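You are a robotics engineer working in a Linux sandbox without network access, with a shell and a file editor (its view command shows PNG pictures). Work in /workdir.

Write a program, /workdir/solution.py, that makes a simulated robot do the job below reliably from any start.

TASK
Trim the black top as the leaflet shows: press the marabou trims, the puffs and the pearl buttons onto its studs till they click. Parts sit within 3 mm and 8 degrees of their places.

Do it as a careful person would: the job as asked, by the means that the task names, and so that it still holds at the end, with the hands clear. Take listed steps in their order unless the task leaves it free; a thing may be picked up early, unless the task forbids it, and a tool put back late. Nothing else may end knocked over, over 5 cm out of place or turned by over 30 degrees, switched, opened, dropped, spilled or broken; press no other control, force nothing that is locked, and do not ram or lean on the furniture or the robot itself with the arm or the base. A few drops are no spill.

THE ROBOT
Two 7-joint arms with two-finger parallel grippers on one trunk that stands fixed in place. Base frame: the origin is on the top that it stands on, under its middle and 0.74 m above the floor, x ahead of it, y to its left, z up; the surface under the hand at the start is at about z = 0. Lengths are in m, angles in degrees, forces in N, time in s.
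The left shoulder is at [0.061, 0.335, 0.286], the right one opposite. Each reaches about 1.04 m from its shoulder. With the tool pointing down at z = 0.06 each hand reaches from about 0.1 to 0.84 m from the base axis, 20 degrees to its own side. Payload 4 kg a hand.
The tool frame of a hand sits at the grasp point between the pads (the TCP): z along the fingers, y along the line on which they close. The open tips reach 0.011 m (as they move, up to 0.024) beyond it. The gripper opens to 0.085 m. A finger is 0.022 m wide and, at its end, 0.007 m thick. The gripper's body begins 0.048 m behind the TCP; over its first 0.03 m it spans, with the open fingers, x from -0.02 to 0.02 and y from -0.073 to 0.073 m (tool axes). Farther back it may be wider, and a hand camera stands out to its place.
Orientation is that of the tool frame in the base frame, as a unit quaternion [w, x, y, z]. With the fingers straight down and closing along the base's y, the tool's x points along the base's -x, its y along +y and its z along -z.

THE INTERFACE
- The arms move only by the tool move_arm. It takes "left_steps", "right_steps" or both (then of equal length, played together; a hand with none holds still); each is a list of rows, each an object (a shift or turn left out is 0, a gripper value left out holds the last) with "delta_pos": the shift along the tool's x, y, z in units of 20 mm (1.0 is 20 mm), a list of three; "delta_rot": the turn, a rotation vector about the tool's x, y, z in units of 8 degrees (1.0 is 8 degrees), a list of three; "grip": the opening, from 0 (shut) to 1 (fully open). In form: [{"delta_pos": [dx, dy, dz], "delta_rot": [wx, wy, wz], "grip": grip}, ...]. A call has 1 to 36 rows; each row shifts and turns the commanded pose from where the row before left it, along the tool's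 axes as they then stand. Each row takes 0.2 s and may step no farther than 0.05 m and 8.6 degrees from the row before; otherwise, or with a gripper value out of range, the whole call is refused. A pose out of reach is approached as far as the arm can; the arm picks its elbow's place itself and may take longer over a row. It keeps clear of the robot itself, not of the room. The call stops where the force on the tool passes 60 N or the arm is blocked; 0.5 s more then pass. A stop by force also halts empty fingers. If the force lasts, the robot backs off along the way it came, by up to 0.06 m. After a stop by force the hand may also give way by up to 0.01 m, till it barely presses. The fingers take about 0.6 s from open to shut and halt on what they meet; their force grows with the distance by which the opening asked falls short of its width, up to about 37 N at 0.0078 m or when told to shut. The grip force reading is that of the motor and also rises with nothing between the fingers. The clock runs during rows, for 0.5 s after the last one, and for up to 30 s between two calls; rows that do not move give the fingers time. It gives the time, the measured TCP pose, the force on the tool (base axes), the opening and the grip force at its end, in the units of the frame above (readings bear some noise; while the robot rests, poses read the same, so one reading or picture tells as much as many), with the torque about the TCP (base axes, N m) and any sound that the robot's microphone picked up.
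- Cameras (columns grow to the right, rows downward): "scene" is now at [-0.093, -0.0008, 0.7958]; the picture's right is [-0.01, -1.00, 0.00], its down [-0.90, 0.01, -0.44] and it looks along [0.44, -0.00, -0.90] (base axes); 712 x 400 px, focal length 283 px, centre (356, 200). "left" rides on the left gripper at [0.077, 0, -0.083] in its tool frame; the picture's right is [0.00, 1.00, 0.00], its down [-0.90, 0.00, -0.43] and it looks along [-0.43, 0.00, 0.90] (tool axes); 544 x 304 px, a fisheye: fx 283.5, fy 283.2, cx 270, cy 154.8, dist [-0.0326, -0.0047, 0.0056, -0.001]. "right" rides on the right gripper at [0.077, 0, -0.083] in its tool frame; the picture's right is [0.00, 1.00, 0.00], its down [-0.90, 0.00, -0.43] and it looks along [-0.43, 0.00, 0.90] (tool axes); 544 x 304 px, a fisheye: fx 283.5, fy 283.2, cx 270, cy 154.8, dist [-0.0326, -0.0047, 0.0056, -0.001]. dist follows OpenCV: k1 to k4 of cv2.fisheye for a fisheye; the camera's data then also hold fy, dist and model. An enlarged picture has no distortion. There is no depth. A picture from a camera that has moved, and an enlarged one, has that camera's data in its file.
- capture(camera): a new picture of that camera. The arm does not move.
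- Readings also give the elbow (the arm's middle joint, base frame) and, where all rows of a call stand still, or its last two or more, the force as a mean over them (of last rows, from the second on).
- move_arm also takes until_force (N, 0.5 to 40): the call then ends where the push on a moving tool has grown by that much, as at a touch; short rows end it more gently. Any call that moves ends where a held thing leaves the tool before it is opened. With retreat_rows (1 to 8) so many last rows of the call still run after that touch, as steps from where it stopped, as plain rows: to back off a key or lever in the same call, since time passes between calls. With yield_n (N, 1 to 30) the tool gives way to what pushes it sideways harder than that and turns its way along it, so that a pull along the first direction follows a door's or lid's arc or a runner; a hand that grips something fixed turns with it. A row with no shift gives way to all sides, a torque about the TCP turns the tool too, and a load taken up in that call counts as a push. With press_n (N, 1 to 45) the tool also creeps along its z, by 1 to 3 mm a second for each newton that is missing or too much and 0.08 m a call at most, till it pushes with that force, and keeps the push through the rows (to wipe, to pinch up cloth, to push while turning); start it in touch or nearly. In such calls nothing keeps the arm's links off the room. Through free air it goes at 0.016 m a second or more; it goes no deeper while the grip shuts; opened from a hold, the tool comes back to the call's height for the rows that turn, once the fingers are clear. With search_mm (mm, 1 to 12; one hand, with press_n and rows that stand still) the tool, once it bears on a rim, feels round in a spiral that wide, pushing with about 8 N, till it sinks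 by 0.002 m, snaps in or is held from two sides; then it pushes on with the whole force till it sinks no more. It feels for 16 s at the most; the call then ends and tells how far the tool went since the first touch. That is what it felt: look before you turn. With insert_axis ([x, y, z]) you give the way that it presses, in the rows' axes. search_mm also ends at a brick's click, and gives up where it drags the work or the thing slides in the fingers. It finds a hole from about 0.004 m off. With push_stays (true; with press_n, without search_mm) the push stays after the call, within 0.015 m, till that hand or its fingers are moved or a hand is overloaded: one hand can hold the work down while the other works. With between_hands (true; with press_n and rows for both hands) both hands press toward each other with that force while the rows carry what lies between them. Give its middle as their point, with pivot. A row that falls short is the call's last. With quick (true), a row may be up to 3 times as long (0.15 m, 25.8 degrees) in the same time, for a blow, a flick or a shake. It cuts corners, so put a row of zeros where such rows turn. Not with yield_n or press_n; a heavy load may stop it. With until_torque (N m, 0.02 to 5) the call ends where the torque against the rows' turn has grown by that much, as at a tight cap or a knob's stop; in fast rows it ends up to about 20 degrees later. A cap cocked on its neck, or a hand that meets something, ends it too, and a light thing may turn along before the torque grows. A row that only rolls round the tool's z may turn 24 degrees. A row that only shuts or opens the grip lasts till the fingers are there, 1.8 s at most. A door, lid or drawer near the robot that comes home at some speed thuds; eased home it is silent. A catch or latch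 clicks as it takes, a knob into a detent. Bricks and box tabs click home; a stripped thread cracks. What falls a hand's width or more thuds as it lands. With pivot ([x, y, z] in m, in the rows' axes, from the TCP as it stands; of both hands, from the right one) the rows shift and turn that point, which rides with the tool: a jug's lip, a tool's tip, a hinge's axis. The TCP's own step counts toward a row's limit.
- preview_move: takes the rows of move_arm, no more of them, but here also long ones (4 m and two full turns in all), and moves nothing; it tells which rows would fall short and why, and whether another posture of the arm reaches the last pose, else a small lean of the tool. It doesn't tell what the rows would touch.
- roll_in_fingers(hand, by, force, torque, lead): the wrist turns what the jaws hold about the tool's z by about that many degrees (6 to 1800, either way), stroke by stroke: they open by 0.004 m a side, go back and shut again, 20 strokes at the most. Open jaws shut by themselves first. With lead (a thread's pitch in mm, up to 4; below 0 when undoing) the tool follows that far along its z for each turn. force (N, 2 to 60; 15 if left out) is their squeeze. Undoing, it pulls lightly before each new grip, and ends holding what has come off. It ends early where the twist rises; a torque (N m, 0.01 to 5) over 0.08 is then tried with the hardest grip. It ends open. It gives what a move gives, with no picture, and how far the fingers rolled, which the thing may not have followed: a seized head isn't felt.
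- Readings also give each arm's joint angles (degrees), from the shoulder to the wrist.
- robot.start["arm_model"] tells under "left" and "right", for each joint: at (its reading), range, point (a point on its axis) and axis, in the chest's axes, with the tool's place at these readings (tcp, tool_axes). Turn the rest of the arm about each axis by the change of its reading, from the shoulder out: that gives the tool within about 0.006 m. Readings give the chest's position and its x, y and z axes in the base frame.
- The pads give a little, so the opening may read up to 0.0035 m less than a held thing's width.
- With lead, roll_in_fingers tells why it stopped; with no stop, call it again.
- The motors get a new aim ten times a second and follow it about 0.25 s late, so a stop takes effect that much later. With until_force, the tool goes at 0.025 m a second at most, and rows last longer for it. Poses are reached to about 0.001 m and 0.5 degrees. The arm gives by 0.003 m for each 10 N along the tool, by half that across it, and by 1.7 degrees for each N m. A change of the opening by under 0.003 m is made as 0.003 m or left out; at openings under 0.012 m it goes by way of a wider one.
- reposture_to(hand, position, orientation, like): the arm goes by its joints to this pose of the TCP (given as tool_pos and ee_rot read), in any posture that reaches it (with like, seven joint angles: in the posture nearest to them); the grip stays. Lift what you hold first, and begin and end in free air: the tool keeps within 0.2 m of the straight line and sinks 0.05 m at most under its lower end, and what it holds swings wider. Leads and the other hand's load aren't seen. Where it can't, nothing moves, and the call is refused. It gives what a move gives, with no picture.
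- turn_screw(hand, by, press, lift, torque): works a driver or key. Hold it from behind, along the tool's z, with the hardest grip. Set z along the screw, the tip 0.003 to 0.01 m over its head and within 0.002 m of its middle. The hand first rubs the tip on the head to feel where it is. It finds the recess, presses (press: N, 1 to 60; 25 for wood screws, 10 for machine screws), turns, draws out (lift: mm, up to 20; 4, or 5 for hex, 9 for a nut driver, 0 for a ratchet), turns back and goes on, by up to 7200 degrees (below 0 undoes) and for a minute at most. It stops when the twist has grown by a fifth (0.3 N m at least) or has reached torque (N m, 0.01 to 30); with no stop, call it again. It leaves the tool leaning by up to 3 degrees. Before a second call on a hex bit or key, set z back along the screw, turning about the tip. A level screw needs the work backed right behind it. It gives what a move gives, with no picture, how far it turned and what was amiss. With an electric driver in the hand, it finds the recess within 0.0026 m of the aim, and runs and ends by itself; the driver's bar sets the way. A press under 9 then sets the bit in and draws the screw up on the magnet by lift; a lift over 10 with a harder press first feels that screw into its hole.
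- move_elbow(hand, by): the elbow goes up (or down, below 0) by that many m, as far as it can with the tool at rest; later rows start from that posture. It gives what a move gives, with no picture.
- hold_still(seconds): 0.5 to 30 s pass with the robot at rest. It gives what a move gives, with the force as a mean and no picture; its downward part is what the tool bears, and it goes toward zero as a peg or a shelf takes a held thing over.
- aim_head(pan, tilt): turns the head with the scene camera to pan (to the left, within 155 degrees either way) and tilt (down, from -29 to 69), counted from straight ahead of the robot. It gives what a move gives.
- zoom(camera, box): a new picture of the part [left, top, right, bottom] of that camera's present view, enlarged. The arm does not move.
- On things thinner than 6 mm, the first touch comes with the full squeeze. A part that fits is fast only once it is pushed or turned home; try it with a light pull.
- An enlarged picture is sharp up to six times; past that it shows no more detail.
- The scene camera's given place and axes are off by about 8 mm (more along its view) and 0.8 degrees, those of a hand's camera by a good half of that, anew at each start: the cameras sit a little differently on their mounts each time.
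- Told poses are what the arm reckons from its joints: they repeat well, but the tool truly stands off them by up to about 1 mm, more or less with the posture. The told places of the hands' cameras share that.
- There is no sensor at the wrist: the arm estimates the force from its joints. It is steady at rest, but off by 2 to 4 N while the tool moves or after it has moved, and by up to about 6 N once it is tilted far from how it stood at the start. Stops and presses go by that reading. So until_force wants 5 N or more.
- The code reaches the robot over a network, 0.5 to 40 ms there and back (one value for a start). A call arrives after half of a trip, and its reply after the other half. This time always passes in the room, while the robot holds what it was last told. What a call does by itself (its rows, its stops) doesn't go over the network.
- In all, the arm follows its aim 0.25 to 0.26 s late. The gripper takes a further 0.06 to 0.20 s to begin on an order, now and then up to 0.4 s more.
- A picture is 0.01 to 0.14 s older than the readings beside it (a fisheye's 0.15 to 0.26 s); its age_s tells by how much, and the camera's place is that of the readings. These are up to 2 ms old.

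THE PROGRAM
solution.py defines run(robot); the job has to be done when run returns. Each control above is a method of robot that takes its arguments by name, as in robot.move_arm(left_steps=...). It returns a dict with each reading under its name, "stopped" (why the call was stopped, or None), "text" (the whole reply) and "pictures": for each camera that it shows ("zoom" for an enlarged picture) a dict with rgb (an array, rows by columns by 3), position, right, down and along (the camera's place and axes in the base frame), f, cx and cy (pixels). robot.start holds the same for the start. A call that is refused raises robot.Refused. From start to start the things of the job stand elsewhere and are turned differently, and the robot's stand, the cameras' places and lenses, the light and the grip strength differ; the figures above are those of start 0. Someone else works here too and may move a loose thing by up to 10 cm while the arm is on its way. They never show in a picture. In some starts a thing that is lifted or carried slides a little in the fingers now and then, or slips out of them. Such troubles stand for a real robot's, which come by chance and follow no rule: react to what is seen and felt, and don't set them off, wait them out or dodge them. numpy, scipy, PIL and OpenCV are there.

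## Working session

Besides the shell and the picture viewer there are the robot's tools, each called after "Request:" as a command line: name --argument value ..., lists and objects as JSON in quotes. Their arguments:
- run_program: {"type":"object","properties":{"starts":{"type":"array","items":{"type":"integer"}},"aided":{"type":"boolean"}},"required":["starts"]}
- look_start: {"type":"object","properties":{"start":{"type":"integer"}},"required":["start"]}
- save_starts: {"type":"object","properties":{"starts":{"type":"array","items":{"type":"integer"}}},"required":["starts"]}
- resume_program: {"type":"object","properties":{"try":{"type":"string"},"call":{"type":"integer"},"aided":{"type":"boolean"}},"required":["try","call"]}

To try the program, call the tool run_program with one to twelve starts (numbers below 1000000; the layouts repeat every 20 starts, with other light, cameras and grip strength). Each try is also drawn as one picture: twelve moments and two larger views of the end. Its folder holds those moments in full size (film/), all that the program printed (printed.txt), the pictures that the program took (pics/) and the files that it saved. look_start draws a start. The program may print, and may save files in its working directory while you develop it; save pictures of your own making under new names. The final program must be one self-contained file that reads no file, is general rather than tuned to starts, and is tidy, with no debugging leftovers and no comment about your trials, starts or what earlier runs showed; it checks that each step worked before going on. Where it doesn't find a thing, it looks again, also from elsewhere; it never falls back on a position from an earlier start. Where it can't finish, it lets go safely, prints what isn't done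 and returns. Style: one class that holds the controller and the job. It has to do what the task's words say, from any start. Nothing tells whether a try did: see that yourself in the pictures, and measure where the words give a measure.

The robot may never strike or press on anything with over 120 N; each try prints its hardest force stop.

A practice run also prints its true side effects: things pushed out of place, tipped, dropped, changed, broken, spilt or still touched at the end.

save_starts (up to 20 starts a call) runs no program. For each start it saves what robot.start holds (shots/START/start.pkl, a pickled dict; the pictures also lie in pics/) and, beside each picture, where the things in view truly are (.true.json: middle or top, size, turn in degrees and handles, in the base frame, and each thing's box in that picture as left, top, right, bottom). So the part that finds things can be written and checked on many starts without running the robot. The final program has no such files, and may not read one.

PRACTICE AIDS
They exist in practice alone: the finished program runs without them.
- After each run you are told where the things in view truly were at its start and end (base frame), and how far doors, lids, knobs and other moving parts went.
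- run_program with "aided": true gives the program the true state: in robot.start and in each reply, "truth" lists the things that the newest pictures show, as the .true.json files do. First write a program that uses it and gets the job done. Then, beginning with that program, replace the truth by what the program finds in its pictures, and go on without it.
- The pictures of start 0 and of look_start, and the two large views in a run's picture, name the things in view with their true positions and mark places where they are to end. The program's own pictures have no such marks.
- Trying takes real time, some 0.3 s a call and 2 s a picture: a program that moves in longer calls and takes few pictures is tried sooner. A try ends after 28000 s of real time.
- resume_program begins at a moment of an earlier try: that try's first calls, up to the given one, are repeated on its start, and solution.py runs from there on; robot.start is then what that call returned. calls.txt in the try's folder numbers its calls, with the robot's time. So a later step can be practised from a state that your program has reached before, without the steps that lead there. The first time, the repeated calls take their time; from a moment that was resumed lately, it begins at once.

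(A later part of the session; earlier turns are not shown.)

```bash
cd /workdir; ls; ls src dev; wc -l src/*
```

```text
__pycache__
dev
pics
runs
shots
solution.py
src
start0
v
dev:
aid_1.py
aid_10.py
aid_11.py
aid_2.py
aid_3.py
aid_4.py
aid_5.py
aid_6.py
aid_7.py
aid_8.py
aid_9.py
ba.py
base.py
build.sh
ed.py
kin.py
off.py
old_5_plan.py
ortho.py
sheet.py
src_v1
src_v2
src_v3
src_v4
sum.py
sum2.py
t1.py
t10.py
t11.py
t12.py
t13.py
t14.py
t15.py
t16.py
t17.py
t18.py
t19.py
t2.py
t20.py
t21.py
t22.py
t3.py
t4.py
t5.py
t6.py
t7.py
t8.py
t9.py
tail_common.py
tail_run.py
tile.py
vw.py

src:
0_head.py
1_kin.py
2_move.py
3_see.py
4_parts.py
5_plan.py
6_hand.py
7_stray.py
8_job.py
  149 src/0_head.py
  140 src/1_kin.py
  134 src/2_move.py
  195 src/3_see.py
  334 src/4_parts.py
  176 src/5_plan.py
  207 src/6_hand.py
  223 src/7_stray.py
   71 src/8_job.py
 1629 total
```

```bash
cd /workdir; cat src/0_head* src/1_kin* src/2_move*
```

```text
"""Trims the black top: buttons, white trims, black trims and puffs, in the leaflet's order."""
import itertools
import re
from dataclasses import dataclass, replace
from types import SimpleNamespace

import cv2
import numpy as np
from scipy import ndimage
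from scipy.optimize import least_squares
from scipy.spatial.transform import Rotation

HANDS = ("left", "right")
UP = np.array([0.0, 0.0, 1.0])

# The kit. The board's frame lies in the middle of the studs, x toward the straps.
ROW = (-0.155, -0.079, -0.038, 0.038, 0.079, 0.155)
STUDS = np.array([(0.0735, y) for y in ROW] + [(-0.1097, y) for y in ROW]
                 + [(0.0235, 0), (-0.0196, 0), (-0.0627, 0), (0.1385, -0.095), (0.1385, 0.095)])
PLACES = {"button": [(0.0235, 0), (-0.0196, 0), (-0.0627, 0)],
          "white trim": [(0.0735, -0.117), (0.0735, 0), (0.0735, 0.117)],
          "black trim": [(-0.1097, 0.117), (-0.1097, 0), (-0.1097, -0.117)],
          "puff": [(0.1385, -0.095), (0.1385, 0.095)]}
SEAT_Z = 0.0237  # the foot of a part that sits on its stud before it clicks
STUD_Z = 0.0225
STUD_RADIUS = 0.0065
TOP_MIDDLE, TOP_HALF = np.array([-0.018, 0.0]), np.array([0.105, 0.175])

BOARD_MIDDLE, BOARD_HALF = np.array([0.015, 0.0]), np.array([0.149, 0.204])
BOARD_Z = 0.0215
CUP_MIDDLE, CUP_HALF = np.array([0.012, 0.089, BOARD_Z]), np.array([0.041, 0.059, 0.0135])
BRACKET_MIDDLE, BRACKET_HALF = np.array([-0.003, 0.218, 0.003]), np.array([0.013, 0.014, 0.004])
TABLE_FRONT, TABLE_RIGHT = -0.42, -0.6
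LEAFLET_FOOT, LEAFLET_RIDGE = np.array([0.0965, 0.21, 0.0]), np.array([0.055, 0.21, 0.265])

# Each kind of part. half: half its length between the round ends; outline: rings of (radius, height); waist: the
# height at which it is widest; spare: how far the finger tips stay above its foot; carry: the height at which it is
# carried; cover: the least share of its outline that has its colour. For a round part that has toppled, body and
# cap: the rings that have its colour and those that don't; leans: the hand's leans before and after turning it.
TRIM = SimpleNamespace(
    half=0.045, radius=0.011, waist=0.008, spare=0.0035, carry=0.048, cover=0.6,
    outline=((0.009, 0.001), (0.011, 0.006), (0.011, 0.011), (0.008, 0.016), (0.003, 0.019)))
BUTTON = SimpleNamespace(
    half=0.0, radius=0.01, waist=0.005, spare=0.002, carry=0.046, cover=0.1,
    outline=((0.0096, 0.0), (0.0096, 0.0095), (0.004, 0.013)),
    body=((0.0098, 0.0), (0.0098, 0.0095)), cap=((0.008, 0.0095), (0.006, 0.0118), (0.002, 0.013)),
    leans=((40, 40), (30, 50), (50, 30), (20, 60)))
PUFF = SimpleNamespace(
    half=0.0, radius=0.017, waist=0.012, spare=0.005, carry=0.057, cover=0.5,
    outline=((0.011, 0.001), (0.016, 0.007), (0.017, 0.013), (0.015, 0.02), (0.01, 0.026), (0.004, 0.028)),
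    body=((0.011, 0.002), (0.016, 0.007), (0.0175, 0.014), (0.015, 0.021), (0.01, 0.026), (0.004, 0.028)),
    cap=((0.01, 0.0), (0.01, 0.002)),
    leans=((45, 45), (35, 55), (55, 35), (25, 65), (38, 38)))
KINDS = {"button": BUTTON, "white trim": TRIM, "black trim": TRIM, "puff": PUFF}
# Weights of log red, green and blue by which each kind stands out from the table by about 4.
CONTRAST = {"button": (6, 0, -6), "white trim": (-32, 0, 32), "black trim": (-1, -1, -1), "puff": (12, -12, 0)}

# The robot.
MAST = (((0, 0, 0), (0, 0, 0.03), 0.058), ((0, 0, 0), (0, 0, 0.3), 0.04), ((-0.02, 0, 0.3), (-0.12, 0, 0.8), 0.06))
PLATE_MIDDLE, PLATE_HALF = np.array([0.02, 0.0, 0.098]), np.array([0.052, 0.027, 0.012])
FULL_GAP = 0.085
TIP = 0.024
WIDE = (-0.7, -0.55, 0.7, 0.3)
CLOSE = (-0.53, -0.55, 0.53, 0.53)
HAND_CAMERA = np.array([0.077, 0.0, -0.083])
HOVER = 0.075
RELEASE = 0.008
KEEP = 0.02
JOINT_MARGIN = np.radians([12, 6, 12, 3, 12, 6, 12])


@dataclass(eq=False)
class Part:
    """A part, or a place for one: the middle of its foot, its heading, how much of it was seen, and its tilt.

    The tilt (None if unknown) is about the part's length, or toward the heading for a round part.
    """
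    kind: str
    pos: np.ndarray
    yaw: float = 0.0
    whole: float = 1.0
    tilt: float = 0.0


def turn(axis, degrees):
    """Rotation matrix about the x, y or z axis."""
    return Rotation.from_euler(axis, degrees, degrees=True).as_matrix()


def pointing_down(yaw, pitch=0.0, roll=0.0):
    """Tool orientation; the hand's camera lies toward the heading `yaw`."""
    return turn("z", yaw) @ np.diag([1.0, -1.0, -1.0]) @ turn("y", pitch) @ turn("x", roll)


def drawn_back(pos, rot, distance):
    """A tool pose drawn back along the fingers, and raised if they lean far."""
    return pos - distance * rot[:, 2] + UP * distance * max(0.85 + rot[2, 2], 0), rot


def heading(vector):
    return np.degrees(np.arctan2(vector[1], vector[0]))


def wrap(angle, period=360.0):
    return (angle + period / 2) % period - period / 2


def to_segment(points, a, b):
    """Distance of each point from the segment a-b."""
    a, b = np.asarray(a, float), np.asarray(b, float)
    share = np.clip((points - a) @ (b - a) / max((b - a) @ (b - a), 1e-12), 0, 1)
    return np.linalg.norm(points - a - share[..., None] * (b - a), axis=-1)


def beyond(excess):
    """Distance from a box, given by how far each coordinate lies beyond the box's faces."""
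    return np.linalg.norm(np.maximum(excess, 0), axis=-1) + np.minimum(excess.max(axis=-1), 0)


def corners(middle, half):
    return middle + np.array(list(itertools.product((-1, 1), repeat=len(half)))) * half


def lattice(xs, ys, z=0.0):
    """A level grid of points."""
    return np.stack(np.meshgrid(xs, ys, [z], indexing="ij"), axis=-1)[:, :, 0]


class TopTrimmer:
    def __init__(self, robot):
        self.robot = robot
        self.state = robot.start
        self.arms = {hand: self.read_arm_model(hand) for hand in HANDS}
        self.mount = {camera: np.zeros(6) for camera in HANDS + ("scene",)}
        self.board = None
        self.room = None
        self.scene_view = None
        self.table_tint = {}
        self.parts = []
        self.places = []
        self.placed = []
        self.overview = []
        self.before = []
        self.misses = []
        self.patience = 0
        self.dropped = set()
        self.astray = False
        self.fast = False
        self.resting = {}

    # ------------------------------------------------------------------ kinematics

    def read_arm_model(self, hand):
        model = self.robot.start["arm_model"][hand]
        chest = np.array(self.robot.start["chest position"])
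        chest_axes = np.array(self.robot.start["chest axes"]).T
        axes = np.array(model["axis"]) @ chest_axes.T
        axes /= np.linalg.norm(axes, axis=1)[:, None]
        cross = np.array([np.cross(np.eye(3), axis) for axis in axes])
        points = np.array(model["point"]) @ chest_axes.T + chest
        tcp = chest_axes @ model["tcp"] + chest
        return SimpleNamespace(
            at=np.radians(model["at"]), limits=np.radians(model["range"]), axes=axes,
            cross=cross, cross2=cross @ cross, points=points, tcp=tcp,
            tool=chest_axes @ np.array(model["tool_axes"]).T,
            shoulder=np.r_[points[0, :2], points[1, 2]],
            upper=np.linalg.norm(points[3] - points[1]), fore=np.linalg.norm(points[5] - points[3]),
            wrist=np.linalg.norm(tcp - points[5]))

    def forward(self, hand, q):
        """Tool position and orientation, and the joints' points and axes."""
        arm = self.arms[hand]
        change = (q - arm.at)[:, None, None]
        turns = np.eye(3) + np.sin(change) * arm.cross + (1 - np.cos(change)) * arm.cross2
        rot, shift = np.eye(3), np.zeros(3)
        points, axes = np.empty((7, 3)), np.empty((7, 3))
        for i in range(7):
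            points[i], axes[i] = rot @ arm.points[i] + shift, rot @ arm.axes[i]
            rot = rot @ turns[i]
            shift = points[i] - rot @ arm.points[i]
        return rot @ arm.tcp + shift, rot @ arm.tool, points, axes

    def follow(self, hand, q, pos, rot, rounds=6):
        """The joints after the least motion from q to a nearby pose, or None if out of range."""
        for _ in range(rounds):
            now, now_rot, points, axes = self.forward(hand, q)
            error = np.r_[pos - now, cv2.Rodrigues(rot @ now_rot.T)[0].ravel()]
            if np.linalg.norm(error) < 1e-3:
                limits = self.arms[hand].limits
                inside = (q > limits[:, 0] + JOINT_MARGIN) & (q < limits[:, 1] - JOINT_MARGIN)
                return q if inside.all() else None
            jacobian = np.vstack([np.cross(axes, now - points).T, axes.T])
            step = jacobian.T @ np.linalg.solve(jacobian @ jacobian.T + 1e-6 * np.eye(6), error)
            q = q + step * min(1.0, 0.3 / np.abs(step).max())
        return None

    def posture(self, hand, pos, rot):
        """Joints for a tool pose with the elbow up, or None if there are none."""
        arm = self.arms[hand]
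        reach = pos - arm.wrist * rot[:, 2] - arm.shoulder
        span = np.linalg.norm(reach)
        if not arm.upper - arm.fore + 0.1 < span < arm.upper + arm.fore - 0.012:
            return None
        bearing = np.arctan2(reach[1], reach[0])
        outward = np.array([np.cos(bearing), np.sin(bearing), 0.0])
        q = np.zeros(7)
        q[0] = bearing * arm.axes[0, 2]
        q[1] = np.arccos(reach[2] / span) - np.arccos(
            (arm.upper ** 2 + span ** 2 - arm.fore ** 2) / (2 * arm.upper * span))
        q[3] = np.arccos((span ** 2 - arm.upper ** 2 - arm.fore ** 2) / (2 * arm.upper * arm.fore))
        q[5] = np.pi - np.arctan2(rot[:, 2] @ outward, -rot[2, 2]) - q[1] - q[3]
        _, unrolled, _, axes = self.forward(hand, q)
        q[6] = np.arctan2(np.cross(unrolled[:, 0], rot[:, 0]) @ axes[6], unrolled[:, 0] @ rot[:, 0])
        return self.follow(hand, q, pos, rot, rounds=14)

    def joints(self, hand):
        return np.radians(self.state[hand + "_joint angles"])

    def pose(self, hand):
        w, x, y, z = self.state[hand + "_ee_rot"]
        return np.array(self.state[hand + "_tool_pos"]), Rotation.from_quat([x, y, z, w]).as_matrix()

    def gap(self, hand):
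        return self.state[hand + "_finger_gap"]

    # ------------------------------------------------------------------ clearances

    @staticmethod
    def hand_balls(pos, rot, gap):
        """Balls (x, y, z, radius) that cover the gripper, its camera and the wrist."""
        half = gap / 2
        side = [(x, half + 0.004, z, 0.004) for x in (-0.007, 0.007) for z in (0.020, 0.011)]
        side += [(x, y, z, r) for x in (-0.007, 0.007) for y, z, r in (
            (half + 0.011, 0.0, 0.008), (half + 0.026, -0.02, 0.012), (0.052 + 0.12 * gap, -0.05, 0.013))]
        side += [(0, 0.046, -0.072, 0.022), (0.05, 0.022, -0.16, 0.028)]
        middle = [(0, 0, -0.07, 0.03), (0, 0, -0.10, 0.04), (0, 0, -0.13, 0.04), (0, 0, -0.17, 0.042),
                  (0, 0, -0.21, 0.042), (0.083, 0, -0.097, 0.028), (0.05, 0, -0.11, 0.025)]
        balls = np.array(side + [(x, -y, z, r) for x, y, z, r in side] + middle)
        balls[:, :3] = balls[:, :3] @ rot.T + pos
        return balls

    def arm_balls(self, hand, q):
        """Balls that cover the upper arm, and those that cover the forearm."""
        pos, _, points, _ = self.forward(hand, q)
        upper = np.linspace(np.r_[points[1], 0.06], np.r_[points[3], 0.06], 9)
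        fore = np.linspace(np.r_[points[3], 0.055], np.r_[points[5], 0.05], 7)
        wrist = np.r_[0.8 * points[5] + 0.2 * pos, 0.048]
        return upper, np.vstack([fore, wrist])

    def robot_balls(self, hand, q):
        """Balls that cover one arm in posture q."""
        return np.vstack([*self.arm_balls(hand, q), self.hand_balls(*self.forward(hand, q)[:2], self.gap(hand))])

    def leaflet_clearance(self, points):
        """Distance of each point from the leaflet, a wedge that leans back toward the wall."""
        x, y, yaw = self.room.leaflet
        local = (points - [x, y, 0.0]) @ turn("z", yaw)
        slope = LEAFLET_RIDGE - LEAFLET_FOOT * [-1, 1, 1]
        before = (local - LEAFLET_RIDGE) @ [-slope[2], 0, slope[0]] / np.linalg.norm(slope)
        return beyond(np.stack([np.abs(local[..., 1]) - LEAFLET_FOOT[1],
                                np.maximum(before, local[..., 2] - LEAFLET_RIDGE[2])], axis=-1))

    def room_clearance(self, points):
        """Distance of each point from the walls, the leaflet, the head's mast and the arms' bases."""
        room = self.room
        leaflet = self.leaflet_clearance(points)
        bases = [to_segment(points, arm.shoulder * [1, 1, 0], arm.shoulder) - 0.05 for arm in self.arms.values()]
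        mast = [to_segment(points, a, b) - radius for a, b, radius in MAST]
        mast.append(beyond(np.abs(points - PLATE_MIDDLE) - PLATE_HALF))
        return np.minimum.reduce([room.back - points[:, 0], room.left - points[:, 1], leaflet, *bases, *mast])

    def clearance(self, hand, q, gap, other):
        """The least room that an arm has in posture q; `other` are the other arm's balls."""
        pos, rot, _, _ = self.forward(hand, q)
        upper, fore = self.arm_balls(hand, q)
        gripper = self.hand_balls(pos, rot, gap)
        balls = np.vstack([upper[4:], fore, gripper])
        gaps = [(self.room_clearance(balls[:, :3]) - balls[:, 3]).min()]
        for ours, theirs, keep in ((balls, other, 0.03), (gripper, upper, 0.0)):
            apart = np.linalg.norm(ours[:, None, :3] - theirs[:, :3], axis=2) - ours[:, 3:] - theirs[:, 3]
            gaps.append(apart.min() - keep)
        return min(gaps)

    def nearer_hands(self, spot):
        return sorted(HANDS, key=lambda hand: np.linalg.norm(self.arms[hand].shoulder - spot))

    @staticmethod
    def other(hand):
        return HANDS[1 - HANDS.index(hand)]

    # ------------------------------------------------------------------ motion

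    def call(self, control, **arguments):
        """Runs a control, and listens for a stud that snaps shut or pops open."""
        self.state = getattr(self.robot, control)(**arguments)
        heard = " ".join(line for line in self.state["text"].splitlines() if line.startswith("heard"))
        for sound in re.findall("snap|click|pop", heard):
            self.fast = sound != "pop"
        return self.state

    def play(self, hand, rows, **options):
        """Plays rows; returns why they were stopped, or None."""
        for first in range(0, len(rows), 36):
            if self.call("move_arm", **{hand + "_steps": rows[first:first + 36]}, **options)["stopped"]:
                return self.state["stopped"]
        return None

    @staticmethod
    def line(start, end, step=0.03, degrees=7.0):
        """Poses along the straight way between two poses, without the first."""
        rotvec = Rotation.from_matrix(start[1].T @ end[1]).as_rotvec()
        count = int(np.ceil(max(np.linalg.norm(end[0] - start[0]) / step,
                                np.degrees(np.linalg.norm(rotvec)) / degrees, 1)))
        return [(start[0] + (end[0] - start[0]) * share, start[1] @ Rotation.from_rotvec(rotvec * share).as_matrix())
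                for share in np.arange(1, count + 1) / count]

    def rows(self, hand, poses):
        """The rows that lead from the present pose through these."""
        poses = [self.pose(hand)] + poses
        return [{"delta_pos": (a[1].T @ (b[0] - a[0]) / 0.02).tolist(),
                 "delta_rot": (Rotation.from_matrix(a[1].T @ b[1]).as_rotvec(degrees=True) / 8).tolist()}
                for a, b in zip(poses, poses[1:])]

    def move(self, hand, pos, rot, step=0.03, **options):
        return self.play(hand, self.rows(hand, self.line(self.pose(hand), (pos, rot), step)), **options)

    def feel(self, hand, pos, rot, step=0.001):
        """Moves toward a pose till the tool meets something; returns whether it did.

        The force reading wanders, so a stop counts only once the tool gets no farther.
        """
        last = None
        while self.move(hand, pos, rot, step, until_force=5):
            here = self.pose(hand)[0]
            if np.linalg.norm(self.state[hand + "_wrist_force"]) > 10 or (
                    last is not None and np.linalg.norm(here - last) < 0.0007):
                return True
            last = here
        return False

    def set_gap(self, hand, gap):
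        self.play(hand, [{"grip": float(np.clip(gap / FULL_GAP, 0, 1))}])

    def trace(self, hand, q, poses, gap, keep, load=None):
        """The posture of an arm that has followed poses from posture q; None if it can't with `keep` to spare.

        `load` are points of a held part in the tool's frame; with one, more room is kept away from the way's ends.
        """
        for pos, rot in poses:
            extra = 0.0
            if load is not None:
                extra = 0.2 * min(np.linalg.norm((pos - end[0])[:2]) for end in (poses[0], poses[-1]))
                if self.room_clearance(load @ rot.T + pos).min() < min(extra - 0.002, KEEP):
                    return None
            q = self.follow(hand, q, pos, rot)
            if q is None or self.clearance(hand, q, gap, self.resting[self.other(hand)]) < min(keep + extra, KEEP):
                return None
        return q

    def swing_clearance(self, hand, start, end, other):
        """The least clearance on the way from one posture to another, joint by joint."""
        count = int(np.abs(end - start).max() / 0.06) + 2
        least = np.inf
        for q in np.linspace(start, end, count)[1:]:
            lowest = self.hand_balls(*self.forward(hand, q)[:2], self.gap(hand))[:, 2].min()
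            least = min(least, self.clearance(hand, q, self.gap(hand), other), lowest - 0.03)
            if least < 0:
                break
        return least

    def swing_routes(self, hand, start, goal):
        """Series of postures that may lead from one to another: straight, through high ones, through scattered ones."""
        yield [goal]
        highs = [self.posture(hand, self.arms[hand].shoulder + [radius, 0, -0.05], pointing_down(0))
                 for radius in (0.36, 0.28)]
        middle = (start[0] + goal[0]) / 2
        for high, bearings in itertools.product(highs, (
                (middle, middle), (start[0], goal[0]), (start[0], start[0]), (goal[0], goal[0]), (0.0, 0.0))):
            yield [np.r_[bearing, high[1:6], q[6]] for bearing, q in zip(bearings, (start, goal))] + [goal]
        limits, chance = self.arms[hand].limits, np.random.default_rng(0)
        for _ in range(300):
            shares = chance.random((2, 7))
            vias = [np.r_[q[0], highs[0][1:6], q[6]] * share + q * (1 - share) for q, share in zip((start, goal), shares)]
            vias = np.clip(vias + chance.normal(0, 0.2, (2, 7)), limits[:, 0] + JOINT_MARGIN, limits[:, 1] - JOINT_MARGIN)
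            yield [*vias, goal]

    def swing(self, hand, goal):
        """Takes an empty hand to a posture by its joints."""
        start, other = self.joints(hand), self.robot_balls(self.other(hand), self.joints(self.other(hand)))
        wanted = min([0.025] + [0.8 * self.clearance(hand, q, self.gap(hand), other) for q in (start, goal)])
        for route in self.swing_routes(hand, start, goal):
            if all(self.swing_clearance(hand, a, b, other) >= wanted for a, b in zip([start] + route, route)):
                for q in route:
                    self.reposture(hand, q)
                return
        raise RuntimeError(f"the {hand} arm finds no way")

    def reposture(self, hand, q):
        """Goes to a posture, in halves if the whole way is refused."""
        pos, rot, _, _ = self.forward(hand, q)
        x, y, z, w = Rotation.from_matrix(rot).as_quat()
        try:
            self.call("reposture_to", hand=hand, position=pos.tolist(), orientation=[w, x, y, z],
                      like=np.degrees(q).tolist())
        except self.robot.Refused as refusal:
            if np.abs(q - self.joints(hand)).max() < 0.6:
                raise RuntimeError(f"the {hand} arm can't take a posture: {refusal}") from None
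            self.reposture(hand, (q + self.joints(hand)) / 2)
            self.reposture(hand, q)
        if self.state["stopped"]:
            raise RuntimeError(f"the {hand} arm was stopped on its way")

    def note(self, text):
        print(f"[{self.state['t']:6.1f} s] {text}")

    def attempt(self, step, *arguments):
        """Does a step; returns whether it went through, and tells why if it didn't."""
        try:
            step(*arguments)
        except Exception as mishap:
            self.note(mishap)
            return False
        return True
```

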